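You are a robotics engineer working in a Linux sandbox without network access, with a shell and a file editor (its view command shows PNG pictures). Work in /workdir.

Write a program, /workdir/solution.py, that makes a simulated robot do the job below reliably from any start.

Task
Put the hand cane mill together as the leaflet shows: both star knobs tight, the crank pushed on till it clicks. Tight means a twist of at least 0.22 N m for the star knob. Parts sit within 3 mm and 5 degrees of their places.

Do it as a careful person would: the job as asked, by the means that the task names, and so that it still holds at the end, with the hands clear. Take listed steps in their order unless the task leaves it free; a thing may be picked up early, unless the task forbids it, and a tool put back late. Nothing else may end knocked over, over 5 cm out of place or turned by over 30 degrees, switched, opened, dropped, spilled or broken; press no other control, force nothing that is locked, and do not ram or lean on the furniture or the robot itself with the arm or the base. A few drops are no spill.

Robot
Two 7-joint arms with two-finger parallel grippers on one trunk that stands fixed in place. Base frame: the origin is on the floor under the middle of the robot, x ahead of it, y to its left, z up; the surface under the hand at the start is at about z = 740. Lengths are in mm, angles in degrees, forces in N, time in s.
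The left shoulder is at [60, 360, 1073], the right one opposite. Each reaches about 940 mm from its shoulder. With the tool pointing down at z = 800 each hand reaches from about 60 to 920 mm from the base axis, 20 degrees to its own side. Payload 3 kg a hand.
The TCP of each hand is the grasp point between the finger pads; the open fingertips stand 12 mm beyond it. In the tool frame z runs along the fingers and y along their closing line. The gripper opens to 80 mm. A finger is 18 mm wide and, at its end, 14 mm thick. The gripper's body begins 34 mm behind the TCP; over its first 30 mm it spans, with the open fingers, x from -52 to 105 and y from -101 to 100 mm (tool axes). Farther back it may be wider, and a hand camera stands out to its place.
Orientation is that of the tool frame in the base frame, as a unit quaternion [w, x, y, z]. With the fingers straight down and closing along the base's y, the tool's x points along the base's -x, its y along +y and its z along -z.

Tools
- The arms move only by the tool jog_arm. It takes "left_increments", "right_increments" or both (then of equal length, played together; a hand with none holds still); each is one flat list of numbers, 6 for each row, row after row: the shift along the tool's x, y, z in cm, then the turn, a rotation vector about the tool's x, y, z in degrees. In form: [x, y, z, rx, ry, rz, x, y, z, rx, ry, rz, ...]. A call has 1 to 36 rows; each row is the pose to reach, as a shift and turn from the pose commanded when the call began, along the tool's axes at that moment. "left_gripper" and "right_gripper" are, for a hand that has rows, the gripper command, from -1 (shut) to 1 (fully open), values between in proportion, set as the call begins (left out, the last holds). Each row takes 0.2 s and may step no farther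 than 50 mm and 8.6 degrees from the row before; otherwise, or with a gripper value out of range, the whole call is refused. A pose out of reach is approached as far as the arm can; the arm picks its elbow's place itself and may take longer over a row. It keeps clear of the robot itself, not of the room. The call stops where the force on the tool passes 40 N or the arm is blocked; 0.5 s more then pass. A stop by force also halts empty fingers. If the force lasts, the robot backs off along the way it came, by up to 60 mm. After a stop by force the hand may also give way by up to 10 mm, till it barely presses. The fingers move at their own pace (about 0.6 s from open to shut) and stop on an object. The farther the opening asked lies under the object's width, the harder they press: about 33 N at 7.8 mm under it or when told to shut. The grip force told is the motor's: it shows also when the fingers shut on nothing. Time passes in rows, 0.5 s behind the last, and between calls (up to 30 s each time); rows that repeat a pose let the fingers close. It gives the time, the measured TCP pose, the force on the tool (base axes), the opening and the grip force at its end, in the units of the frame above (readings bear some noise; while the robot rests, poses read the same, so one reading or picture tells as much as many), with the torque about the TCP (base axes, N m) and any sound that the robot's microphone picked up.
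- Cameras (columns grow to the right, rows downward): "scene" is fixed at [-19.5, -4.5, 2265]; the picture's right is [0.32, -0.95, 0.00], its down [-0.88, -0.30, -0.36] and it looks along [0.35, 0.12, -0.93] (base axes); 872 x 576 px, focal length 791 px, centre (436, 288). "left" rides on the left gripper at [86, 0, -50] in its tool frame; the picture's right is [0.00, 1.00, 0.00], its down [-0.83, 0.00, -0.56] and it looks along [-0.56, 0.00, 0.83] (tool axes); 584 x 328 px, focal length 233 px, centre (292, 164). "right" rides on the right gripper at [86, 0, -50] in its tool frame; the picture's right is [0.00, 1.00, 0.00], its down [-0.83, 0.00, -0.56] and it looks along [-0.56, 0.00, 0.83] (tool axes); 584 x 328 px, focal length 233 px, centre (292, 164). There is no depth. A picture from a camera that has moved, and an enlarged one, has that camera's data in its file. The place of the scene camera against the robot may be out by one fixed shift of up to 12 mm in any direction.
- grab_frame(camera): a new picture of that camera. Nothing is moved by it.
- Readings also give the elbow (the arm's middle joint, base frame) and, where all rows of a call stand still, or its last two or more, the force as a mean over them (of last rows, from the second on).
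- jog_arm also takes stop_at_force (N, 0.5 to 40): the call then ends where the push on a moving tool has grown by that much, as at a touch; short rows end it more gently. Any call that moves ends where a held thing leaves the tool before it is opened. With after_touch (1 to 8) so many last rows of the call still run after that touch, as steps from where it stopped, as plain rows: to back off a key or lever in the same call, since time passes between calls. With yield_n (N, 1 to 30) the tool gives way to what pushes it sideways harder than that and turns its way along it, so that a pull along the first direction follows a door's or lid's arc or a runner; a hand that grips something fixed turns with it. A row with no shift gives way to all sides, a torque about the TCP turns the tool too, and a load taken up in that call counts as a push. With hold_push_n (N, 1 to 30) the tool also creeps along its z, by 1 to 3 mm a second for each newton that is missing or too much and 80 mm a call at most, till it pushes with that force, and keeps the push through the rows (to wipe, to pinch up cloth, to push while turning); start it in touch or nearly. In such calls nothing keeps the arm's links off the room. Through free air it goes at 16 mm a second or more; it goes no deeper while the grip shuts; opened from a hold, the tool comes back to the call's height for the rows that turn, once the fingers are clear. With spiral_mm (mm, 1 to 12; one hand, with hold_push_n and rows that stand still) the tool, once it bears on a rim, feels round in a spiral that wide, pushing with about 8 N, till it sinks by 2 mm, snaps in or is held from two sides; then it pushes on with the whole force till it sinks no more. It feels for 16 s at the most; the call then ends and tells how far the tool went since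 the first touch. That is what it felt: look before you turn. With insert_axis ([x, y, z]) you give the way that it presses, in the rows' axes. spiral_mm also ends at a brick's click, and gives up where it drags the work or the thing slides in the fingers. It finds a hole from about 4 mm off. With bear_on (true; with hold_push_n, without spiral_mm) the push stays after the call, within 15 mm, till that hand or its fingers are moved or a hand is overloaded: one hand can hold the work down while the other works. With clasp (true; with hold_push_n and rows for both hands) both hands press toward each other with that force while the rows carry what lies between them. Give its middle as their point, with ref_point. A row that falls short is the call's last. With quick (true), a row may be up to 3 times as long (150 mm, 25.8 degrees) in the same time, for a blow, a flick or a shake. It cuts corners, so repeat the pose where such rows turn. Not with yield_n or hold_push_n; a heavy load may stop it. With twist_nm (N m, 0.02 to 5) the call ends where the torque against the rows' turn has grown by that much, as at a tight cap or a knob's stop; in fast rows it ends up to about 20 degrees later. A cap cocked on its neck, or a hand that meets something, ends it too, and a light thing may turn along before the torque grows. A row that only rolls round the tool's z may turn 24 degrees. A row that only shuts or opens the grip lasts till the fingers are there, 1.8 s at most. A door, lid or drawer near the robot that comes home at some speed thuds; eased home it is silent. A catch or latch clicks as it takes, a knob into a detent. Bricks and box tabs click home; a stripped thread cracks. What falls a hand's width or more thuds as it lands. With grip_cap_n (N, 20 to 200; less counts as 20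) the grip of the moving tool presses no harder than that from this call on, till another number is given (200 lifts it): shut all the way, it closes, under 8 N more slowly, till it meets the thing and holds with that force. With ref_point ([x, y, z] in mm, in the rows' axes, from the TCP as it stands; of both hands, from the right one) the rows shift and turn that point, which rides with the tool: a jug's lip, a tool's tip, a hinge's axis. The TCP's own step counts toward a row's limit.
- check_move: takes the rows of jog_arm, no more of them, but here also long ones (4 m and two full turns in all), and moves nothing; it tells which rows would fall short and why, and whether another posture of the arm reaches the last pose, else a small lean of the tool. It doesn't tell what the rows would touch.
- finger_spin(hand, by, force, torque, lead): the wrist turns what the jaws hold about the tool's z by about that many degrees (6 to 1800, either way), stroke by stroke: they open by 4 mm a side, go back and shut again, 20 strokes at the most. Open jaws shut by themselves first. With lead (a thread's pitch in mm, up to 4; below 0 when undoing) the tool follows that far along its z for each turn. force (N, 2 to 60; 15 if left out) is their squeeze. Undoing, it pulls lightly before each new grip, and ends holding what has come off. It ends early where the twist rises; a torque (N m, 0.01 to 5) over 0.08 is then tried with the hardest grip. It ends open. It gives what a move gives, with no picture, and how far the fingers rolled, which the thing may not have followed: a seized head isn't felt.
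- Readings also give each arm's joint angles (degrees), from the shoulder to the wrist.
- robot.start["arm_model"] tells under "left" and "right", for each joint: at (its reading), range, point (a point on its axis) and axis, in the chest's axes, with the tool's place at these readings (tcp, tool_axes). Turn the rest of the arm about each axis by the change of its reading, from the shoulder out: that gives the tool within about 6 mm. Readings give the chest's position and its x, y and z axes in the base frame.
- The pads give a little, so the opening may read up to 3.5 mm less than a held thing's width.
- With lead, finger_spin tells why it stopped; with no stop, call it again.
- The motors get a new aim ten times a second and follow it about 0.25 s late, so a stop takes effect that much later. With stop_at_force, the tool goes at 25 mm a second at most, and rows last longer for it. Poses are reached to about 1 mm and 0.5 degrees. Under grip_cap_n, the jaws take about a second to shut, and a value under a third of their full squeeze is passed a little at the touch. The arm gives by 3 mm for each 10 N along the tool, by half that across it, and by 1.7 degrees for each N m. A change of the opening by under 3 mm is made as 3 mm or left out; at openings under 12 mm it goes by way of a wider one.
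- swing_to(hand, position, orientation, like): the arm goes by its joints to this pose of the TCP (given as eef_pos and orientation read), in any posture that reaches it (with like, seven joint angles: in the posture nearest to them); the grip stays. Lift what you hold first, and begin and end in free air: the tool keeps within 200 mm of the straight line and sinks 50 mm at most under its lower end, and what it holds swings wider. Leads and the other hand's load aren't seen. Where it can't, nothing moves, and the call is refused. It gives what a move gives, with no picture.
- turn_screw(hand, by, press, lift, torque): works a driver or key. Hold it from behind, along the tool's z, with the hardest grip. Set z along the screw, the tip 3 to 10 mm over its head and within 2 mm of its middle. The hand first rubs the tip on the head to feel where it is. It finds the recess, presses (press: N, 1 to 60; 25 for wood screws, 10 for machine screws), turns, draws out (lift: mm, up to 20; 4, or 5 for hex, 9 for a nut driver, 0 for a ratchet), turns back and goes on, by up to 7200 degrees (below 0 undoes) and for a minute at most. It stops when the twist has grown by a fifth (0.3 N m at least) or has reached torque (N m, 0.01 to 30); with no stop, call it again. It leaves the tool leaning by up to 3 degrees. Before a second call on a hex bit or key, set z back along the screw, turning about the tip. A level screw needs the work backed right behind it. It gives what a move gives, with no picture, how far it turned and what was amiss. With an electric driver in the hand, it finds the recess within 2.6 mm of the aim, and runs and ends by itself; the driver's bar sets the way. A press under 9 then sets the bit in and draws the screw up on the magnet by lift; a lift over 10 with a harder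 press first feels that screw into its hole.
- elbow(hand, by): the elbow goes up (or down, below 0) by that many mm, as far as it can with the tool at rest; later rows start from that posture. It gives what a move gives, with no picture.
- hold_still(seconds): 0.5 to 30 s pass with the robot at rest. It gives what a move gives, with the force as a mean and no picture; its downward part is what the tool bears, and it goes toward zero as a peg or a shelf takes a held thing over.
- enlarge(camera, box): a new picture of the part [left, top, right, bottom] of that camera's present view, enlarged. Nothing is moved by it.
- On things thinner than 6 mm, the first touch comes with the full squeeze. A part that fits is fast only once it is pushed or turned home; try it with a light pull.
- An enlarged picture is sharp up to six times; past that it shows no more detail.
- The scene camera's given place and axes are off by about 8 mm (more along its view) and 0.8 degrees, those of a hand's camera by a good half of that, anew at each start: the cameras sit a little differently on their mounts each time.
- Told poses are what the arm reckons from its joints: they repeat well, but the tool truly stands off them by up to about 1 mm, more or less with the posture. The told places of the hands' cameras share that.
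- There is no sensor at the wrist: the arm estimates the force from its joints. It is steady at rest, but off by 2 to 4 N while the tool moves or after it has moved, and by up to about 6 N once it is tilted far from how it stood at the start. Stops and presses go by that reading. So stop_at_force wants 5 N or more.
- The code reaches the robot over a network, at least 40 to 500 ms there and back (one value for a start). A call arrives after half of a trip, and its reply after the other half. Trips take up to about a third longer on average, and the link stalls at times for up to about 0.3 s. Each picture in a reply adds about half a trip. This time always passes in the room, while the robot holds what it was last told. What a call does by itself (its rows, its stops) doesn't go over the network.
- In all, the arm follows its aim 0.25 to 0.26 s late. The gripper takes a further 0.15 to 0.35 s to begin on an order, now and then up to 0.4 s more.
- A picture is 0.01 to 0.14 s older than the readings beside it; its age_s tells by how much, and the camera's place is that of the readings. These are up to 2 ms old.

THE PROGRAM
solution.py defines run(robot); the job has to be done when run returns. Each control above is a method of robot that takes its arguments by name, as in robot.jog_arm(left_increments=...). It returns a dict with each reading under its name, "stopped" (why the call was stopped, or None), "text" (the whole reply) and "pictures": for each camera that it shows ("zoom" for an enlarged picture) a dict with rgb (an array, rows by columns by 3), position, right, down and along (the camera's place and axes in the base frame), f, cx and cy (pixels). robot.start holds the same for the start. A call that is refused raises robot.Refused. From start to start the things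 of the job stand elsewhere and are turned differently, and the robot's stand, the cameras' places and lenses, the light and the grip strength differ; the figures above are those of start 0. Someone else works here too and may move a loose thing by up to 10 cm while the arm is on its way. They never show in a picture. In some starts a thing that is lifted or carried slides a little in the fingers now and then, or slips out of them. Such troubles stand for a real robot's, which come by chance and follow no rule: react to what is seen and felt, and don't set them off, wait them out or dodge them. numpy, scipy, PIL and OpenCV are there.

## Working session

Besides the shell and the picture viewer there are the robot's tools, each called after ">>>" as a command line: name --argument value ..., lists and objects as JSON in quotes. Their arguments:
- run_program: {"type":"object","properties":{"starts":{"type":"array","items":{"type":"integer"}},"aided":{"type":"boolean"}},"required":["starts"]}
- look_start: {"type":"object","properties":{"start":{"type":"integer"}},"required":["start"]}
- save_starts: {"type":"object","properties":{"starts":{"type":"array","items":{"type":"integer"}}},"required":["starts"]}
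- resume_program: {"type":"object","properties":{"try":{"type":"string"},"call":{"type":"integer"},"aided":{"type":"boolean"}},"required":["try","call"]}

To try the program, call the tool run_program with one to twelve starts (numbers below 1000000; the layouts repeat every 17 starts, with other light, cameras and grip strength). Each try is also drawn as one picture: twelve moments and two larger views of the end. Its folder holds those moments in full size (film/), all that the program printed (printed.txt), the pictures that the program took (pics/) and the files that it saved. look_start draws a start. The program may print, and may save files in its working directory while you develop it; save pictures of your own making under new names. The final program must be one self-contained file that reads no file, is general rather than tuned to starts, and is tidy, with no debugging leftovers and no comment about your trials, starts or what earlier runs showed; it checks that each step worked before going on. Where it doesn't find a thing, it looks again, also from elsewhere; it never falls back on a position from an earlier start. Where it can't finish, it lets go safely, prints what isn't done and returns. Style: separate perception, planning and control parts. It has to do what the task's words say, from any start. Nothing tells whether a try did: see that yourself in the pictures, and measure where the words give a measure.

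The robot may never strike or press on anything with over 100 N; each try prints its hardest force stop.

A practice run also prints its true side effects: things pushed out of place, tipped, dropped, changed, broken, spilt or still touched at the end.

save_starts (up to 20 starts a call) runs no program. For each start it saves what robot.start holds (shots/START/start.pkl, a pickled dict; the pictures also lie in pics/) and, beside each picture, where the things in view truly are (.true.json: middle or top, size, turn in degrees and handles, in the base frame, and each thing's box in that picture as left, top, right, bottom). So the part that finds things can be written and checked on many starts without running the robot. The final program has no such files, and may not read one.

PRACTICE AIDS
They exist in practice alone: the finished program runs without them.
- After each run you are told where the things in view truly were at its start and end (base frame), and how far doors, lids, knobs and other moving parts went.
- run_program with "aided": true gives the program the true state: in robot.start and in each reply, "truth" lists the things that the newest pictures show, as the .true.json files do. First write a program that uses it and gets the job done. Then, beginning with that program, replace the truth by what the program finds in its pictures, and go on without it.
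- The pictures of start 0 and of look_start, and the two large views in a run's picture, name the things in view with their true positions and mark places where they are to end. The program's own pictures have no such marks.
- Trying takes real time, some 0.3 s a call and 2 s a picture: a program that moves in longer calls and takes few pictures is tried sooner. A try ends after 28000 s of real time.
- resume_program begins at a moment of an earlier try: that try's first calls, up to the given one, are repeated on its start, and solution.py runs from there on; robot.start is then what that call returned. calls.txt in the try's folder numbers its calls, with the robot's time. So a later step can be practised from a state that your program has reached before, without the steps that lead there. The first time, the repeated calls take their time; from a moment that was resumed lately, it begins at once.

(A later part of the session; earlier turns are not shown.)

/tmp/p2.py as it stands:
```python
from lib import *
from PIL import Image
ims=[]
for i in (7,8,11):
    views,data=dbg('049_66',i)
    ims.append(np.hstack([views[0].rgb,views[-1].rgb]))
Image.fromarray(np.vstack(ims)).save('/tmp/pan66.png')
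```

```bash
cd /workdir && sed -n 100,190p src/45_plan.py; cat src/60_arm.py
```

```text
        poses = {spin: shift(*place) @ turn(z=heading(pose @ turn(z=90)) - 90 + spin) @ DOWN for spin in (0, -40, 40)}
        return poses[min(poses, key=lambda spin: self.strain(poses[spin]) + abs(spin) / 20)]

    def way_across(self, joints, start, goal):
        """Poses from start to goal on an arc about the shoulder, turning the way that the wrist can."""
        final = self.posture(goal)
        if final is None:
            raise Setback("the place is out of the arm's reach")

        def closing(pose):
            return heading(pose @ turn(z=90))

        postures = np.linspace(joints, final, 9)
        headings = np.unwrap([closing(self.forward(posture)[0]) for posture in postures], period=360)
        spin = closing(goal) - closing(start)
        spin += 360 * np.round((headings[-1] - headings[0] - spin) / 360)
        first, last = (np.array([*self.bearing(pose), pose[2, 3]]) for pose in (start, goal))
        count = int(max(apart(start, goal)[0] / 36, abs(spin) / 7.5)) + 1
        way = []
        for share in np.linspace(0, 1, count + 1):
            angle, distance, height = first + share * (last - first)
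            pose = turn(z=spin * share) @ blend(start, turn(z=-spin) @ goal, share)
            pose[:3, 3] = apply(shift(*self.shoulder[:2]) @ turn(z=angle), (distance, 0, height))
            way.append(pose)
        return way


def at_height(pose, height):
    return shift(z=height - pose[2, 3]) @ pose


def lean(tool):
    """The angle of the tool from straight down."""
    return np.degrees(np.arccos(np.clip(-tool[2, 2], -1, 1)))


def route(linkage, joints, start, goal, carried, solids):
    """A way up, across and gently down on which the carried shapes, given in the tool's axes, pass over everything."""
    def clear(pose):
        return all(room(shape, pose @ within, solids, 20) >= 20 for shape, within in carried)

    across = linkage.way_across(joints, start, goal)
    lowest = max(min(start[2, 3], goal[2, 3]), TABLE + 60 + 4 * max(lean(start), lean(goal)))
    for height in lowest + np.arange(0, 450, 20):
        way = [linkage.within_reach(at_height(pose, max(height, pose[2, 3]))) for pose in across]
        if all(clear(pose) for pose in way):
            shares = np.linspace(0, 1, int(apart(way[-1], goal)[0] / 14) + 2)
            return [way[0], *way, *(blend(way[-1], goal, share) for share in shares)]
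    raise Setback("there is no free way")


TIGHT = 1.5
HOVER = 65.0


def workable(tool, opening):
    """Whether the hand can come down to a pose as far as the table is concerned."""
    return lean(tool) < 62 and HAND_BODY.bottom(tool) > TABLE + 3 and fingers_shape(opening).bottom(tool) > TABLE + 0.8


def stand_off(tool, grip, distance=HOVER):
    """The pose from which the hand comes to a grip: straight down or, onto a thin wall or with one
    finger lower than the other, along its fingers."""
    return tool @ shift(z=-distance) if grip.width < 3 or abs(tool[2, 1]) > 0.2 else shift(z=distance) @ tool


def crowding(opening, tool, grip, solids):
    """The cost of bringing the hand to a pose; infinite where it would touch something."""
    last = [stand_off(tool, grip, distance) for distance in (0, 12, 30, 60)]
    least = 12.0
    for pose in last + [shift(z=height) @ last[-1] for height in (25, 50, 75, 105)]:
        least = room(hand_shape(opening), pose, solids, least) if least >= TIGHT else 0
    return 24 / least if least >= TIGHT else np.inf


def release_height(seat, tool, opening, solids, gap=TIGHT):
    """How far over a seat the hand has to stop; infinite if that is more than the part may slide."""
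    free = (height for height in np.arange(0, seat.slide + 1, 1.5)
            if room(hand_shape(opening), shift(z=height) @ tool, solids, TIGHT) >= gap)
    return next(free, np.inf)


def openings(grip):
    return [round(np.clip(grip.width + spare, 13, 80)) for spare in (14, 7)]


def lets_by(kind, pose, grip):
    """Whether the open hand can come to a grip without touching the part itself."""
    hand, tool = hand_shape(openings(grip)[0]), pose @ grip.pose
    return all(room(hand, stand_off(tool, grip, distance), [(kind.shape, pose)], 2) > 0.5 for distance in (0, 20, 45))



# =============================================================================
# Control
# =============================================================================

TOUCH = 8.0
SHUT = 0.4


class Arm:
    """One arm with its gripper and camera. It keeps track of its pose and of what it holds."""

    def __init__(self, robot, hand):
        self.robot = robot
        self.hand = hand
        self.linkage = Linkage(robot.start, hand)
        self.camera = Camera(robot, hand)
        self.reply = robot.start
        self.pose = self.measured
        self.lens = inverse(self.pose) @ View(robot.start["pictures"][hand]).told
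        self.held = None
        self.within = np.eye(4)
        outward = self.linkage.side
        self.rest = shift(*self.linkage.shoulder + (40, 330 * outward, 60)) @ turn(z=60 * outward) @ DOWN
        high_eye = shift(500, 120 + 180 * outward, TABLE + 700) @ turn(y=-15) @ turn(z=90) @ DOWN
        self.lookout = high_eye @ inverse(self.lens)

    def reading(self, name):
        return np.array(self.reply[f"{self.hand}_{name}"])

    @property
    def measured(self):
        pose = shift(*self.reading("eef_pos"))
        pose[:3, :3] = Rotation.from_quat(np.roll(self.reading("orientation"), -1)).as_matrix()
        return pose

    @property
    def joints(self):
        return self.reading("joint angles")

    @property
    def opening(self):
        return round(float(self.reading("grip_width")), 1)

    @property
    def solids(self):
        return [self.linkage.solid(self.joints), (hand_shape(round(self.opening)), self.pose)]

    def call(self, control, **arguments):
        try:
            self.reply = getattr(self.robot, control)(**arguments)
        except self.robot.Refused as refusal:
            raise Setback(f"the {self.hand} arm refused a move: {refusal}") from refusal
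        self.pose = self.measured
        if self.held:
            self.held.pose = self.pose @ self.within
            if self.opening <= SHUT:
                thing, self.held = self.held, None
                raise Mislaid(thing, "slipped out of the fingers")
        return self.reply["stopped"] or ""

    def heard(self, *sounds):
        return any(sound in (self.reply.get("heard") or "") for sound in sounds)

    def is_at(self, pose, distance, angle):
        return np.less(apart(self.pose, pose), (distance, angle)).all()

    def jog(self, poses, stride=40.0, opening=None, **options):
        """Takes the tool through some poses and tells why it was stopped, if it was."""
        rows = []
        for start, end in zip([self.pose, *poses], poses):
            count = int(max(np.divide(apart(start, end), (stride, 8)))) + 1
            rows += [blend(start, end, (k + 1) / count) for k in range(count)]
        if opening is not None:
            options[f"{self.hand}_gripper"] = opening / 40 - 1
        batch = list(itertools.takewhile(lambda row: apart(self.pose, row)[1] < 170, rows[:36]))
        increments = np.array([unscrew(inverse(self.pose) @ row) for row in batch]) * [0.1, 0.1, 0.1, 1, 1, 1]
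        stopped = self.call("jog_arm", **{f"{self.hand}_increments": increments.ravel().tolist()}, **options)
        if stopped or len(batch) == len(rows) or not self.is_at(batch[-1], 30, 6):
            return stopped
        return self.jog(rows[len(batch):], stride * 1.1, **options)

    def move(self, poses, stride=40.0, opening=None):
        """A move through free air."""
        stopped = self.jog(poses, stride, opening)
        if stopped or not self.is_at(poses[-1], 6, 3):
            raise Setback(f"the {self.hand} hand did not arrive: {stopped or 'out of reach'}")

    def feel(self, poses, stride=5.0, force=TOUCH):
        """A slow move that ends at a touch. Tells how far short of its end it stayed."""
        stopped = self.jog(poses, stride, stop_at_force=force)
        short = apart(self.pose, poses[-1])[0]
        return short if stopped or short > 5 else 0.0

    def aim(self, pose, axis):
        """Brings the held part to a pose, most exactly across the axis along which it is to go on."""
        self.feel([pose @ inverse(self.within)] * 2)
        for _ in range(4):
            error = (pose - self.held.pose)[:3, 3]
            error -= axis * (error @ axis)
            if np.linalg.norm(error) < 0.45:
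                return
            self.feel([shift(*error) @ self.pose])

    def slide(self, point, axis, stride, force=TOUCH):
        """Moves the held part along an axis till it is level with a point. Tells how much of the way is left."""
        self.feel([shift(*axis * self.way_left(point, axis)) @ self.pose], stride, force)
        return self.way_left(point, axis)

    def way_left(self, point, axis):
        return (point - self.held.pose[:3, 3]) @ axis

    def spiral(self, axis, radius):
        """Feels round for the opening on whose rim the held part bears."""
        self.jog([self.pose] * 3, hold_push_n=TOUCH, spiral_mm=radius, insert_axis=(axis @ self.pose[:3, :3]).tolist())

    def swing(self, pose):
        """A move by the joints high over the table, which leaves the arm in an easy posture.
        Where the robot finds no such way, the hand first goes a part of it on an arc."""
        orientation = np.roll(Rotation.from_matrix(pose[:3, :3]).as_quat(), 1)
        for _ in range(8):
            try:
                return self.call("swing_to", hand=self.hand, position=pose[:3, 3].tolist(),
                                 orientation=orientation.tolist(), like=self.linkage.posture(pose).tolist())
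            except Setback:
                self.move(self.linkage.way_across(self.joints, self.pose, pose)[:10])
                self.raise_elbow()

    def raise_elbow(self):
        if abs(self.joints[2]) > 25:
            self.call("elbow", hand=self.hand, by=300)

    def grasp(self, thing, grip):
        """Shuts the fingers and tells whether they hold something of the expected width."""
        soft = thing.kind is BUFFER
        self.jog([self.pose], opening=0, grip_cap_n=20 if soft else 200)
        if max(grip.width - grip.play - (10 if soft else 4.5), SHUT) < self.opening < grip.width + grip.play + 3:
            x, _, z = (inverse(self.pose) @ thing.pose @ grip.pose)[:3, 3]
            self.held, self.within = thing, shift(x, 0, z) @ inverse(grip.pose)
        return self.held is not None

    def lift(self):
        self.move([shift(z=height) @ self.pose for height in (6, HOVER)], 15)

    def spin(self, twist):
        """Turns a knob down its thread. Tells why that was stopped, if it was."""
        self.held = None
        return self.call("finger_spin", hand=self.hand, by=1800, force=15, torque=twist, lead=PITCH)

    def release(self, opening):
        self.held = None
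        self.jog([self.pose], opening=opening)

    def look(self, spot=None, radius=None):
        """A view of the hand's camera and, where that helps, an enlarged one round a spot."""
        view = self.camera.view()
        self.pose = view.told @ inverse(self.lens)
        if self.held:
            self.held.pose = self.pose @ self.within
        view.blockers = [(fingers_shape(self.opening), self.pose)]
        close = view if spot is None else self.camera.close_up(view, spot, radius)
        return [view] if close is view else [view, close]
```

```bash
cd /workdir && cat src/70_job.py
```

```text
# =============================================================================
# Job
# =============================================================================

ATTEMPTS, PATIENCE = 30, 2000.0
TWIST, TIGHT_TWIST = 0.45, 0.3


class Job:
    def __init__(self, robot):
        self.arms = {hand: Arm(robot, hand) for hand in ("left", "right")}
        self.overhead = Camera(robot, "scene") if View(robot.start["pictures"]["scene"]).is_overhead() else None
        self.scene = Scene()
        self.planner = Planner(self.scene, {hand: arm.linkage for hand, arm in self.arms.items()})
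        self.filled = {}
        self.fastened = set()
        self.transfer = None

    @property
    def time(self):
        return max(arm.reply["time"] for arm in self.arms.values())

    def arm_solids(self):
        return [solid for arm in self.arms.values() for solid in arm.solids]

    # Getting about

    def travel(self, arm, goal, opening=None):
        for other in self.arms.values():
            if other is not arm:
                self.park(other)
        if arm.is_at(arm.rest, 20, 10):
            arm.swing(arm.linkage.aloft(goal))
        self.carry(arm, goal, opening)
        arm.raise_elbow()

    def carry(self, arm, goal, opening=None):
        carried = [(hand_shape(round(opening or arm.opening)), np.eye(4))]
        if arm.held:
            carried.append((arm.held.kind.shape, arm.within))
        solids = self.scene.solids(arm.held) + self.scene.strangers
        arm.move(route(arm.linkage, arm.joints, arm.pose, goal, carried, solids), opening=opening)

    def park(self, arm):
        if not arm.is_at(arm.rest, 20, 10):
            self.carry(arm, arm.linkage.aloft(arm.pose))
            arm.swing(arm.rest)

    def park_both(self):
        for arm in self.arms.values():
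            self.park(arm)

    # Finding things

    def overviews(self):
        """Cameras with their views of the whole table: the one overhead, if any, then the hands' from high up."""
        if self.overhead:
            self.park_both()
            yield self.overhead, self.overhead.view(self.arm_solids())
        for arm in sorted(self.arms.values(), key=lambda arm: -arm.camera.clarity):
            self.park_both()
            arm.release(80)
            arm.swing(arm.lookout)
            yield arm.camera, arm.look()[0]

    def prepare(self):
        """Finds the frame, gauges the cameras on it and takes stock of the table."""
        if not any(self.scene.find_frame(camera, overview) and all(map(self.calibrate, self.arms.values()))
                   for camera, overview in self.overviews()):
            raise Setback("the mill's frame is not to be seen")
        self.park_both()
        if self.overhead and not self.overhead.align(self.overhead.view(self.arm_solids()), self.scene.frame):
            self.overhead = None
        for camera, overview in self.overviews():
            if self.scene.take_stock(camera, overview):
                break

    def calibrate(self, arm):
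        """Finds the error of a hand's camera by looking at the frame from three sides."""
        frame, views = self.scene.frame, []
        facing = arm.linkage.bearing(frame.pose)[0]
        for angle, opening in ((-80, 70), (0, 40), (80, 16)):
            self.travel(arm, shift(*frame.pose[:3, 3]) @ turn(z=facing + angle) @ shift(-30, 0, 225) @ DOWN, opening)
            views += arm.look()
        correction, pose = calibrate(views, search(views[1:2], FRAME, frame.pose, 40, 6).pose)
        seen = rated(views, FRAME, pose)
        if seen.convinces:
            arm.camera.correction = correction
            arm.camera.clarity = np.clip(arm.camera.clarity * seen.score / SHARP_MATCH, 0.6, 1)
            frame.pose = pose
            arm.camera.balance(views, frame)
        return seen.convinces

    def walk_round(self, thing):
        """Wide and close views of a hand camera from several sides of where a thing may be, the freest last."""
        arms = sorted(self.arms.values(), key=lambda arm: arm.linkage.bearing(thing.pose)[1] / arm.camera.clarity ** 2)
        arm, poses = max(((arm, self.planner.vantages(arm.hand, thing)) for arm in arms), key=lambda pair: len(pair[1]))
        looks = []
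        for pose in reversed(poses):
            with suppress(Setback):
                self.travel(arm, pose, 80)
                looks.append(arm.look(thing.middle, thing.kind.shape.radius + 25))
        return [look[0] for look in looks], [look[-1] for look in looks]

    def examine(self, thing):
        """Works out how a part lies, given about where it is. Tells whether it is there."""
        homes = [seat.homes(self.scene)[0] for seat in self.open_seats() if seat.kind is thing.kind]
        guesses = [thing.pose, *(home for home in homes if apart(home, thing.pose)[0] < 40)]
        _, views = self.walk_round(thing)
        self.scene.forget(thing)
        return bool(views) and self.scene.identify(views, thing.kind, thing.spot, guesses)

    def hunt(self, kind):
        """Looks for a missing part with the hand cameras: where it was last, at the mill, then all over the table."""
        def supposed(spot):
            return Thing(kind, shift(*spot - kind.patch[0]), doubtful=True)

        likely = [spot[:2] for spot in (self.scene.last_seen.get(kind), self.scene.frame.middle) if spot is not None]
        grid = itertools.product((450, 720), (-450, -150, 150, 450))
        for place in likely + sorted(grid, key=lambda point: np.linalg.norm(point - likely[0])):
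            views, _ = self.walk_round(supposed(np.r_[place, TABLE + 20]))
            if views and any(self.examine(supposed(spot)) for spot in self.scene.leads(views, kind, place)):
                return
        self.scene.mirages.clear()
        raise Setback(f"a {kind.name} is nowhere to be seen")

    def verify(self, kind):
        """Examines the doubtful parts of a kind. Tells whether none of that kind is missing then."""
        for thing in self.scene.loose(kind):
            if thing.doubtful and thing in self.scene.things:
                self.examine(thing)
        return not self.scene.missing([kind])

    def account_for(self, kind):
        """Brings the scene up to date, till it is known how all parts of a kind lie."""
        glance = [(self.overhead, self.overhead.view(self.arm_solids()))] if self.overhead else []
        for camera, overview in itertools.chain(glance, self.overviews()):
            self.scene.refresh(camera, overview)
            if self.verify(kind):
                return
        for _ in self.scene.missing(family_of(kind)):
            if self.scene.missing([kind]):
                self.hunt(kind)

    # Handling parts

    def take(self, arm, transfer):
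        """Takes hold of a part; tells whether it lay as the plan took it to."""
        thing, grip, hold = transfer.thing, transfer.grip, transfer.take
        thing.pose = hold.pose
        self.travel(arm, stand_off(hold.pose @ grip.pose, grip), hold.opening)
        views = arm.look(thing.middle, thing.kind.shape.radius + 12)
        seen = self.scene.inspect(views, thing)
        if not (seen.convinces or seen.score > FAIR_MATCH and in_place(seen.pose, [thing.pose])):
            raise Mislaid(thing, "is no longer as it was")
        if seen.kind is not thing.kind or apart(seen.pose, thing.pose)[1] > 45:
            self.examine(thing)
            return False
        thing.pose = hold.pose = seen.pose
        tool = thing.pose @ grip.pose
        for other in self.scene.things:
            if other.loose and other is not thing and room(hand_shape(hold.opening), tool, [other.solid], 12) < 12:
                self.scene.touch_up(views[:1], other)
        if np.isinf(crowding(hold.opening, tool, grip, self.scene.solids(thing)) + self.planner.strain(arm.hand, tool)):
            return False
        if not (arm.feel([stand_off(tool, grip), tool]) < 2 and arm.grasp(thing, grip)):
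            arm.release(hold.opening)
            raise Mislaid(thing, "was not where the fingers reached for it")
        return True

    def sight(self, arm):
        """Measures how the held part sits in the fingers. Gives the views, or none if they don't show it."""
        thing = arm.held
        views = arm.look(thing.middle, thing.kind.shape.radius + 8)
        seen = held_pose(views, thing, arm.pose, arm.opening, self.scene.solids(thing))
        if seen.score < FAIR_MATCH:
            return []
        thing.pose, arm.within = seen.pose, inverse(arm.pose) @ seen.pose
        return views

    def put_down(self, arm, grip, hold):
        thing, tool = arm.held, hold.pose @ grip.pose
        self.travel(arm, shift(z=45) @ tool)
        seen = self.sight(arm) and grip.play < ROUGH
        if seen and workable(true := hold.pose @ inverse(arm.within), hold.opening):
            tool = true
        arm.feel([shift(z=30) @ tool, shift(z=-1) @ tool], 3)
        arm.release(hold.opening)
        thing.doubtful = not seen or hold.pose[2, 2] < 0.999 or not in_place(thing.pose, [hold.pose])
        thing.pose = hold.pose
        arm.move([stand_off(tool, grip)], 20)

    def guide(self, arm, start, end):
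        """Moves the held part straight from one pose to another, feeling for the way where it catches."""
        axis = unit((end - start)[:3, 3])
        arm.aim(start, axis)
        for radius in (3, 5, None):
            left = arm.slide(end[:3, 3], axis, 5 if apart(start, end)[0] > 30 else 2.5)
            if left < (3 + PITCH if arm.held.kind is KNOB else 3):
                return
            if radius:
                arm.spiral(axis, radius)
        raise Setback(f"the {arm.held.kind.name} stuck {left:.0f} mm short of where it was to go")

    def bring_home(self, arm, transfer, way_out):
        """Takes the held part from station to station into its seat, and notes the way out."""
        base, seat, thing = self.scene.fitted(transfer.seat.base), transfer.seat, transfer.thing
        place = inverse(base.pose) @ transfer.leave.pose
        arm.lift()
        self.travel(arm, base.pose @ shift(*seat.stations[0]) @ place @ inverse(arm.within))
        for here, there in zip(seat.stations, seat.stations[1:]):
            way_out.insert(0, arm.pose)
            views = self.sight(arm)
            tool, solids = transfer.leave.pose @ inverse(arm.within), self.scene.solids(thing)
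            if not views or np.isinf(release_height(seat, tool, transfer.leave.opening, solids, gap=-0.5)):
                raise Setback(f"the {thing.kind.name} does not sit in the fingers as it should")
            if there is seat.stations[-1] and seat.slide:
                there = (*there[:2], min(release_height(seat, tool, transfer.leave.opening, solids), seat.slide) or -1)
            origin = self.scene.remeasure(views, base)
            self.guide(arm, origin @ shift(*here) @ place, origin @ shift(*there) @ place)

    def withdraw(self, arm):
        """Lets go of a part in the mill and takes the hand back out."""
        arm.release(self.transfer.leave.opening)
        rise = max(TABLE + ABOVE_ALL + 25 - arm.pose[2, 3], 40)
        arm.move([arm.pose @ shift(z=-5), arm.pose @ shift(z=-rise)], 15)

    def wiggle(self, arm, home):
        """Moves the held pan or sieve round its play about a pose, and sets it down there.
        That takes the pan off a lug on which it may rest, and the sieve nudges the pan along with it."""
        corners = [home @ shift(1.8 * x, 1.5 * y, 1) for x, y in ((1, 1), (-1, 1), (-1, -1), (1, -1))]
        arm.feel([corner @ inverse(arm.within) for corner in corners for _ in range(3)], force=12)
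        arm.aim(home @ shift(z=1), home[:3, 2])
        arm.slide(apply(home, (0, 0, -0.5)), -home[:3, 2], 2)

    def centre(self, arm):
        """Sets the held pan or sieve down in the middle of the frame."""
        middle = self.scene.remeasure(self.sight(arm) or arm.look(), self.scene.frame) @ PAN_SEAT.pose
        if arm.held.kind is SIEVE:
            self.scene.fitted(PAN).pose = middle
            middle = middle @ self.transfer.seat.pose
        self.wiggle(arm, min(arm.held.kind.twins(middle), key=lambda twin: apart(twin, arm.held.pose)[1]))

    def true_up(self, arm, release_pose):
        """Takes hold of the sieve again and shifts the pan with it, if they are seen to be off the middle."""
        sieve = self.transfer.thing
        error = self.scene.pan_error(arm.look(sieve.middle, SIEVE.shape.radius + 8))
        if np.linalg.norm(error) > 1.5:
            goal = shift(*-error) @ release_pose
            way_in = [at_height(goal, arm.pose[2, 3]), shift(z=30) @ goal, shift(z=20) @ release_pose, release_pose]
            if arm.feel(way_in) < 2 and arm.grasp(sieve, self.transfer.grip):
                self.wiggle(arm, goal @ arm.within)
            self.withdraw(arm)

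    def screw_on(self, arm):
        """Spins the held knob down its stud till it is tight."""
        knob = arm.held
        stopped = next(filter(None, (arm.spin(TWIST) for _ in range(5))), "")
        slip = re.search(r"at about ([\d.]+) N m", stopped)
        if not (float(slip[1]) >= TIGHT_TWIST if slip else "torque" in stopped):
            raise Mislaid(knob, "did not come tight")

    def tuck_in(self, arm):
        """Dips one corner of the held cover into its pocket, slides it against the rim and stands the cover up."""
        for side in SIDES * 2:
            views = self.sight(arm)
            if not views:
                break
            home = self.scene.remeasure(views, self.scene.frame) @ self.transfer.seat.pose
            arm.feel([pose @ inverse(arm.within) for pose in tucking(home, side) for _ in range(2)], 2.5, 12)
            if arm.way_left(home[:3, 3], -home[:3, 2]) < 2.2:
                return
            arm.feel([shift(z=12) @ arm.pose])
        raise Setback("the gear cover did not go into its pocket")

    def push_on(self, arm):
        """Pushes the held crank on till it snaps, then draws the roller back to the middle of its play."""
        home = self.transfer.leave.pose
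        axis = home[:3, 1]
        for stride, force in ((1.5, 30), (0.6, 35)):
            arm.slide(home[:3, 3] + 28 * axis, axis, stride, force)
            if arm.heard("snap", "click"):
                arm.feel([shift(*-length * axis) @ arm.pose for length in (2, 2, 3.5, 3.5, 3.5)], force=12)
                if not arm.heard("pop"):
                    return
        raise Setback("the crank did not click")

    def insert(self, arm, transfer):
        """Fits the held part. A knob that already sits on its stud is only turned."""
        seat, thing, way_out = transfer.seat, transfer.thing, []
        finish = {PAN: self.centre, SIEVE: self.centre, KNOB: self.screw_on, COVER: self.tuck_in, CRANK: self.push_on}
        try:
            if thing.kind is not KNOB or np.linalg.norm((thing.pose - transfer.leave.pose)[:2, 3]) > 3:
                self.bring_home(arm, transfer, way_out)
            if thing.kind in finish:
                finish[thing.kind](arm)
                self.fastened.add(seat)
        except Setback:
            if arm.held and way_out:
                arm.feel(way_out, force=25)
            raise
        release_pose = arm.pose
        thing.pose, thing.doubtful = seat.homes(self.scene)[0], True
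        self.withdraw(arm)
        if thing.kind is SIEVE:
            self.true_up(arm, release_pose)
        self.check(arm, seat, thing)

    def check(self, arm, seat, thing):
        """Looks whether a part is in its seat, if need be from other sides."""
        for pose in [None, *self.planner.vantages(arm.hand, thing)]:
            if pose is not None:
                self.travel(arm, pose, 80)
            views = arm.look(thing.middle, thing.kind.shape.radius + 8)
            if self.scene.confirm(views, thing, seat.homes(self.scene)):
                return self.fill(seat, thing)
        raise Mislaid(thing, "is not to be seen in its place")

    def fill(self, seat, thing):
        thing.loose, self.filled[seat] = False, thing
        if thing.kind not in (PAN, KNOB, CRANK):
            thing.pose = seat.homes(self.scene)[0]

    # The steps

    def open_seats(self):
        """The empty seats of the first step that is not done."""
        return next(filter(None, ([seat for seat in step if seat not in self.filled] for step in LEAFLET_STEPS)), [])

    def advance(self, seats):
        """Does the next thing towards filling some seats."""
        kind = seats[0].kind
        self.account_for(kind)
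        for seat, thing in itertools.product(seats, self.scene.loose(kind)):
            if any(in_place(twin, seat.homes(self.scene)) for twin in kind.twins(thing.pose)):
                if seat in self.fastened or kind not in (KNOB, CRANK):
                    return self.fill(seat, thing)
        self.transfer = transfer = self.planner.next_transfer(seats)
        arm = self.arms[transfer.hand]
        if transfer.thing.doubtful:
            self.examine(transfer.thing)
        elif not self.take(arm, transfer):
            return
        elif transfer.seat:
            self.insert(arm, transfer)
        else:
            arm.lift()
            self.put_down(arm, transfer.grip, transfer.leave)

    def recover(self):
        """Puts down what a hand still holds, and gets the arms out of the way."""
        for arm in self.arms.values():
            if arm.held:
                self.put_down(arm, self.transfer.grip, self.planner.refuge(self.transfer))
        self.park_both()

    def do_step(self, step):
        setback, deadline = None, self.time + PATIENCE
        for _ in range(ATTEMPTS):
            try:
                if setback:
                    self.recover()
                self.advance(self.open_seats())
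                setback = None
            except Setback as latest:
                setback = latest
                if isinstance(setback, Mislaid):
                    self.scene.forget(setback.thing)
            if all(seat in self.filled for seat in step):
                return
            if self.time > deadline:
                break
        raise setback or Setback(f"the {step[0].kind.name} could not be brought to hand")

    def assemble(self):
        self.prepare()
        while step := self.open_seats():
            self.do_step(step)

    def stand_clear(self):
        """Sets down whatever is still held and takes the hands away."""
        try:
            self.recover()
        except Setback:
            for arm in self.arms.values():
                with suppress(Setback):
                    if arm.held:
                        arm.feel([at_height(arm.pose, TABLE)])
                        arm.release(min(arm.opening + 12, 80))
                    arm.jog([at_height(arm.pose, TABLE + 340)], 15)


def run(robot):
    job = Job(robot)
    try:
        job.assemble()
    except Setback as setback:
        print(f"Stopped: {setback}.")
    finally:
        job.stand_clear()
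        undone = [seat.kind.name for step in LEAFLET_STEPS for seat in step if seat not in job.filled]
        print(f"Not fitted: {', '.join(undone)}." if undone else "The mill is put together.")
```

```bash
cd /workdir && cat dev/p6.py dev/f.sh dev/p5.py dev/build.sh; ls dev
```

```text
import sys; A=sys.argv[1:]; sys.argv=['x','test','dev/fallen1.pkl','99']
from p5 import *
from collections import Counter
ims=[]
for a in A:
    n,k=a.split(':'); f,i,p,ang=pickle.load(open(f'dev/fallen{n}.pkl','rb'))[int(k)]
    sc=load(f); seat=LEAFLET_STEPS[i][0]; th=sc.loose(seat.kind)[0]; th.pose=p; chain(sc,[seat]); kind=th.kind; pl=Planner(sc,L); so=sc.solids(th); c=Counter(); rest=as_it_lies(kind,p)
    for g in FITTING_GRIPS[kind]+MOVING_GRIPS[kind]+RESCUE_GRIPS[kind]:
        for q in kind.twins(p):
            t=q@g.pose; w,nr=openings(g)
            if not workable(t,w): continue
            hs=[h for h in L if np.isfinite(pl.strain(h,t))]
            r='reach' if not hs else 'wrist' if not any(L[h].wrist_room(t,so)>3 for h in hs) else 'touch' if room(hand_shape(nr),t,so,2)<1.5 else 'way' if np.isinf(crowding(nr,t,g,so)) else 'self' if not lets_by(kind,q,g) else 'land' if not landings(kind,rest,g) else 'land2' if not any(lets_by(kind,l,g) for l,_ in landings(kind,rest,g)) else 'ok'
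            c[r]+=1
    print(a,kind.name,dict(c))
    im=np.full((300,300,3),255,np.uint8); R=inverse(shift(*th.middle)@turn(z=-60)@turn(x=50))
    for (sh,po),col in [(s,(150,150,150)) for s in so]+[(th.solid,(0,0,255))]:
        for x,y,_ in apply(R@po,sh.wires):
            if abs(x)<149 and abs(y)<149: im[int(150-y),int(150+x)]=col
    cv2.putText(im,a,(3,12),0,.45,(0,0,0)); ims.append(im)
while len(ims)%4: ims.append(ims[0]*0)
cv2.imwrite('view/a.jpg',np.vstack([np.hstack(ims[k:k+4]) for k in range(0,len(ims),4)]))
cd /workdir; (dev/py dev/p5.py test dev/fallen1.pkl $@ > /tmp/f1.txt 2>&1 & dev/py dev/p5.py test dev/fallen2.pkl $@ > /tmp/f2.txt 2>&1; wait); cat /tmp/f[12].txt | awk '{n[$2]++} /FAIL|LOOP/{f[$2]++} END{for(k in n) printf "%s %d/%d; ",k,f[k],n[k]; print ""}'; grep "FAIL\|LOOP\|Error" /tmp/f[12].txt | cut -c6-130
# p5.py make SEED N -> fallen poses ; p5.py test FILE.. [kinds]
from p2 import *
from lib import _undump
import glob
def load(f):
    sc=_undump(f).scene
    for t in sc.things:
        if t.kind.name==PAN.name: t.kind=PAN
    return sc
def settle(th,so,rng):
    sh=th.kind.shape; com=sh.skin[0].mean(0); p=th.pose
    near=[s for s in so if room(sh,shift(z=TABLE+20-apply(p,com)[2])@p,[s],60)<60]
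    def ok(q): return sh.bottom(q)>=TABLE and room(sh,q,near,1)>0.2
    for st in (8,2,.5):
        while ok(shift(z=-st)@p): p=shift(z=-st)@p
    fails=0
    for _ in range(1500):
        if fails>50: break
        c=apply(p,com); a=rng.normal(0,2.5,3)*[1,1,.2]; dz=abs(rng.normal(0,.8))+.1
        q=shift(*c+np.r_[rng.normal(0,.6*dz,2),-dz])@screw([0,0,0,*a])@shift(*-c)@p
        if ok(q): p=q; fails=0
        else: fails+=1
    return p
if sys.argv[1]=='make':
    rng=np.random.default_rng(int(sys.argv[2])); out=[]
    for i in (0,1,3,5,8,10,11):
        fs=sorted(glob.glob(f'runs/057*/state{i:02d}_*.pkl')); kind=LEAFLET_STEPS[i][0].kind; n=0; tries=0
        while n<int(sys.argv[3]):
            f=fs[rng.integers(len(fs))]; sc=load(f)
            if not sc.loose(kind): continue
            th=sc.loose(kind)[0]; u=rng.uniform(0,1); c=th.middle*u+(1-u)*apply(LEAFLET_STEPS[i][0].entries(sc)[0],kind.shape.middle)
            r=kind.rests[rng.integers(len(kind.rests)) if rng.random()<(.9 if kind is COVER else .3) else 0]
            th.pose=shift(*c[:2]+rng.normal(0,45,2),TABLE+220)@turn(z=rng.uniform(0,360))@shift(*-apply(r,kind.shape.middle)[:2])@r
            tries+=1
            if room(kind.shape,shift(z=-220)@th.pose,sc.solids(th),1)>0: continue
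            t0=time.time(); p=settle(th,sc.solids(th),rng); th.pose=p
            if len(sys.argv)>4: print(kind.name,'%.1fs'%(time.time()-t0),V(p[2],2),kind.shape.bottom(p)-TABLE,flush=True)
            up=max(t[2,:3]@r[2,:3] for t in kind.twins(p) for r in kind.rests)
            if up<0.995 and kind.shape.bottom(p)<TABLE+17: out.append((f,i,p,np.degrees(np.arccos(up)))); n+=1
        print(kind.name,n,tries,flush=True)
    pickle.dump(out,open(f'dev/fallen{sys.argv[2]}.pkl','wb'))
else:
    for k,(f,i,p,ang) in enumerate(pickle.load(open(sys.argv[2],'rb'))):
        if sys.argv[3:] and str(i) not in sys.argv[3:]: continue
        sc=load(f); seat=LEAFLET_STEPS[i][0]; th=sc.loose(seat.kind)[0]; th.pose=p@turn(y=np.degrees(np.arctan2(p[2,0],p[2,2]))*(i in(3,5))); t=time.time(); m=apply(inverse(sc.frame.pose),th.middle)
        print(k,seat.kind.name.replace(' ','_'),V(m,0),'a%.0f'%ang,' '.join(chain(sc,[seat])),'%.0fs'%(time.time()-t),flush=True)
#!/bin/bash
# build.sh final | build.sh [STOP] [RESUME_PKL] [EXP]
cd /workdir
cat src/*.py > solution.py
if [ "$1" != final ]; then
  cat dev/debug.py >> solution.py
  R=${2:+/workdir/$2}; X=${3:+/workdir/$3}
  echo "_STOP=${1:-99}; _RESUME='$R'; _EXP='$X'" >> solution.py
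fi
python3 -c "exec(open('solution.py').read())"
ba0.py
build.sh
c1.py
c2.py
c3.py
c4.py
c5.py
c6.py
cov.py
ctx.sh
d1.py
d2.py
d3.py
debug.py
dims.py
dims2.py
dv.py
e1.py
e2.py
e3.py
e4.py
ev.py
f.sh
fallen1.pkl
fallen2.pkl
fin.py
final_v5.py
final_v8.py
hooks.py
lay0.pkl
lay1.pkl
lay10.pkl
lay11.pkl
lay2.pkl
lay3.pkl
lay4.pkl
lay5.pkl
lay6.pkl
lay7.pkl
lay8.pkl
lay9.pkl
lg.sh
lib.py
m1.py
m2.py
m3.py
marg.py
mont.py
mounts1.pkl
p1.py
p2.py
p3.py
p4.py
p5.py
p6.py
pv.py
py
s1.py
s2.py
scene0.pkl
scene1.pkl
scene10.pkl
scene11.pkl
scene2.pkl
scene3.pkl
scene4.pkl
scene5.pkl
scene6.pkl
scene7.pkl
scene8.pkl
scene9.pkl
sl.py
src_v1
src_v2
src_v3
src_v4
src_v5
src_v6
src_v7
src_v8
src_v9
stats.py
sub.py
t.py
track.py
w1.py
w2.py
w3.py
x1.py
x2.py
x3.py
x4.py
x5.py
x6.py
x7.py
x8.py
x9.py
xlib.py
```

```bash
cd /workdir && cat dev/p2.py; timeout 500 dev/py dev/p6.py 1:66 1:67 2:66 2:71 2:51; cat dev/debug.py
```

```text
from lib import *; from lib import _undump
st=pickle.load(open('shots/0/start.pkl','rb')); L={h:Linkage(st,h) for h in('left','right')}
def at_step(s,i):
    sc=_undump(f'dev/scene{s}.pkl')
    for step in LEAFLET_STEPS[:i]:
        for seat in step:
            th=sc.loose(seat.kind)[0]; th.pose=seat.homes(sc)[0]; th.loose=False
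    return sc
def settle_(th):
    r=nearest_rest(th); tw=max(th.kind.twins(th.pose),key=lambda t:t[2,:3]@r[2,:3])
    m=th.middle; R=tipped(tw[:3,:3]@r[2,:3]); th.pose=shift(z=TABLE)@th.kind.shape.grounded(shift(*m)@R@shift(*-m)@tw)
def chain(sc,seats):
    pl=Planner(sc,L); out=[]; seats=list(seats)
    for n in range(10):
        try: p=pl.next_transfer(seats)
        except Setback as e: return out+['FAIL']
        out.append(f"{p.hand[0]}{p.take.cost:.0f}" if p.seat else f"[{p.thing.kind.name[:3]}:{p.hand[0]}{p.take.cost:.0f} w{p.grip.width:.0f} t{lean(p.take.pose@p.grip.pose):.0f}>{lean(p.leave.pose@p.grip.pose):.0f}]")
        p.thing.pose=p.leave.pose
        if p.seat:
            p.thing.loose=False; seats.remove(p.seat)
            if not seats: return out
        else: settle_(p.thing)
    return out+['LOOP']
if __name__=='__main__':
  rng=np.random.default_rng(int(sys.argv[1])); mode=sys.argv[2]
  for i in map(int,sys.argv[3:]):
    kind=LEAFLET_STEPS[i][0].kind
    for j,rest in enumerate(kind.rests):
      for rep in range(2):
        s=rng.integers(12); sc=at_step(s,i); seats=list(LEAFLET_STEPS[i])
        if len(seats)>1:
            seat=seats.pop(rng.integers(2)); th=sc.loose(kind)[0]; th.pose=seat.homes(sc)[0]; th.loose=False
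        th=sc.loose(kind)[0]; c=th.middle if mode=='own' else sc.frame.middle
        while True:
            p=shift(*c[:2]+rng.uniform(-1,1,2)*(100 if mode=='own' else 170),TABLE)@turn(z=rng.uniform(0,360))@rest
            if room(kind.shape,p,sc.solids(th),3)>1 and sc.table.clearance(p[None,:3,3])[0]<-30: break
        th.pose=p; t=time.time(); r=chain(sc,seats)
        print(kind.name[:6],j,'s',s,V(apply(inverse(sc.frame.pose),p[:3,3])[:2] if mode!='own' else p[:2,3],0),' '.join(r),'%.0fs'%(time.time()-t),flush=True)
1:66 gear cover {'reach': 83, 'self': 93, 'touch': 27, 'wrist': 4}
1:67 gear cover {'wrist': 16, 'touch': 124, 'reach': 82, 'self': 85}
2:66 gear cover {'wrist': 42, 'touch': 48, 'self': 91, 'way': 3, 'reach': 32}
2:71 gear cover {'touch': 137, 'reach': 123, 'self': 56, 'wrist': 5}
2:51 bridge plate {'reach': 41, 'touch': 161, 'ok': 56, 'self': 6}


# ---------------- development hooks (not part of the final program) ----------------
import pickle as _pk, time as _tm, traceback as _tb, os as _os, io as _io, resource as _rs
cv2.setNumThreads(1)
np.set_printoptions(suppress=True, precision=2, linewidth=200)
class _G: log=None; n=0; pic=0; t=0; img=0; job=None; truth=None
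def _log(*a):
    if _G.log is None: _G.log=open('log.txt','w',buffering=1)
    print(*a,file=_G.log)
def _v(x,d=1): return '['+' '.join(f'{v:.{d}f}' for v in np.ravel(x))+']'
class _Robot:
    def __init__(s,r): s._r=r; s.start=r.start; s.Refused=r.Refused
    def __getattr__(s,name):
        def f(**kw):
            _G.n+=1
            try: r=getattr(s._r,name)(**kw)
            except s._r.Refused as e: _log(f'  {_G.n} {name} REFUSED',e); raise
            _G.t=r.get('time',_G.t); _G.truth=r.get('truth') or _G.truth
            if name not in('grab_frame','enlarge'):
                h=kw.get('hand') or ('left' if 'left_increments' in kw else 'right')
                inc=kw.get(h+'_increments',[]); opt={k.replace(h+'_',''):(round(v,2) if isinstance(v,float) else v) for k,v in kw.items() if not k.endswith('increments') and k not in('hand','position','orientation','like')}
                extra={k:v for k,v in r.items() if not k.startswith(('left_','right_','chest','text','truth','pictures','time')) and 'joints allow' not in k and not k.startswith('stopped in') and name!='elbow' and v is not None}
                _log(f"  {_G.n} {_G.t:.0f}s {h[0]} {name[:5]} n{len(inc)//6}",opt or '',_v(r[h+'_eef_pos']),'F',_v(r[h+'_force'],0),'M',_v(r[h+'_moment'],2),'w',r[h+'_grip_width'],'q',_v(r[h+'_joint angles'],0),('## '+str(extra).replace('the force on the tool changed by as much as was asked','TOUCH').replace('; the commanded pose is now the measured one','').replace('''; the commanded pose now lies on the row's line, as far along as the tool got''','')) if extra else '')
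            return r
        return f
_CONST={}
def _consts():
    if not _CONST:
        for k,v in list(globals().items()):
            if isinstance(v,Kind): _CONST['k'+v.name]=v; _CONST['s'+v.name]=v.shape
        for i,st in enumerate(LEAFLET_STEPS):
            for j,se in enumerate(st): _CONST[f'seat{i}_{j}']=se
    return _CONST
class _P(_pk.Pickler):
    def persistent_id(s,o):
        if isinstance(o,_Robot): return 'robot'
        if isinstance(o,(Kind,Shape,Seat)):
            for k,v in _consts().items():
                if v is o: return k
        if isinstance(o,Shape): return ('shape',[(p.corners,p.tint) for p in o.pieces],o.spacing)
        if isinstance(o,View): return ('view',cv2.imencode('.png',o.rgb)[1],o.told,o.pose,o.focal,o.centre,o.blockers,o.clarity,o.cast)
        if isinstance(o,type) and o.__name__ in globals() and o.__module__==Shape.__module__: return ('class',o.__name__)
class _U(_pk.Unpickler):
    robot=None
    def persistent_load(s,k):
        if k=='robot': return s.robot
        if isinstance(k,str): return _consts()[k]
        if k[0]=='class': return globals()[k[1]]
        if k[0]=='shape': return Shape([Piece(*p) for p in k[1]],k[2])
        v=View.__new__(View); v.rgb=cv2.imdecode(k[1],1); v.told,v.pose,v.focal,v.centre,v.blockers,v.clarity=(*k[2:],1.0)[:6]; v.cast=k[8] if len(k)>8 else np.float32([0,0]); v.size=np.array(v.rgb.shape[1::-1]); return v
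def _dump(o,f): _P(open(f,'wb')).dump(o)
def _undump(f,robot=None): u=_U(open(f,'rb')); u.robot=robot; return u.load()
def _shot(tag,views,solids,data=None):
    _os.makedirs('dbg',exist_ok=True); _G.img+=1; ims=[]
    for v in views:
        im=v.rgb[:,:,::-1]; im=np.clip(im*max(1,100/im.mean()),0,255).astype(np.uint8)
        for sh,po in solids:
            for u,w in v.outline(sh,po,most=1500)[1]+.5: im[int(w),int(u)]=(255,0,255)
        cv2.putText(im,f'{_G.img} {tag}',(3,12),0,.45,(0,255,255)); ims.append(im)
    cv2.imwrite(f'dbg/{_G.img:03d}.jpg',np.hstack(ims),[1,88])
    if data is not None: _dump((views,data),f'dbg/{_G.img:03d}.pkl')
    return f'<{_G.img}>'
def _wrap(owner,name,before=None,after=None):
    d=owner if isinstance(owner,dict) else None
    if not (name in d if d else hasattr(owner,name)): return
    f=d[name] if d else getattr(owner,name)
    def g(*a,**k):
        b=before(*a,**k) if before else None
        r=f(*a,**k)
        if after: after(r,b,*a,**k)
        return r
    if d: d[name]=g
    else: setattr(owner,name,g)
def _d(a,b): return _v(unscrew(inverse(a)@b))
def _tr(th):
    c=[x for x in _G.truth or [] if x['name']==th.kind.name]
    if not c: return ''
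    x=min(c,key=lambda x:np.linalg.norm(x['centre']-th.middle)); return f"truth-est {_v(x['centre']-th.middle)} tilt {x['tilt']}"
def _hooks():
    exec(open('/workdir/dev/hooks.py').read(),globals())
_run=run
def run(robot):
    _hooks(); r=_Robot(robot); t0=_tm.time()
    try:
        if _RESUME:
            job=_undump(_RESUME,r); _G.job=job; _G.n=int(_RESUME.split('_c')[-1].split('.')[0])
            if _EXP: exec(open(_EXP).read(),{**globals(),'job':job,'robot':r})
            else:
                job.prepare=lambda:None; globals()['Job']=lambda r:job; _run(r)
        else:
            if _EXP: exec(open(_EXP).read(),globals())
            _run(r)
    except BaseException as e:
        _log(_tb.format_exc()); print('EXC',repr(e)[:300])
    try:
        if robot.start.get('truth'):
            _G.job.park_both(); T=robot.grab_frame(camera='scene')['truth']; import json as _js
            _js.dump({'truth':T,'frame':_G.job.scene.frame.pose.tolist()},open('final.json','w'))
    except BaseException as e: print('final',repr(e))
    print('filled',len(_G.job.filled),'cpu %.0f wall %.0f rss %d'%(_tm.process_time(),_tm.time()-t0,_rs.getrusage(0).ru_maxrss/1024))
```

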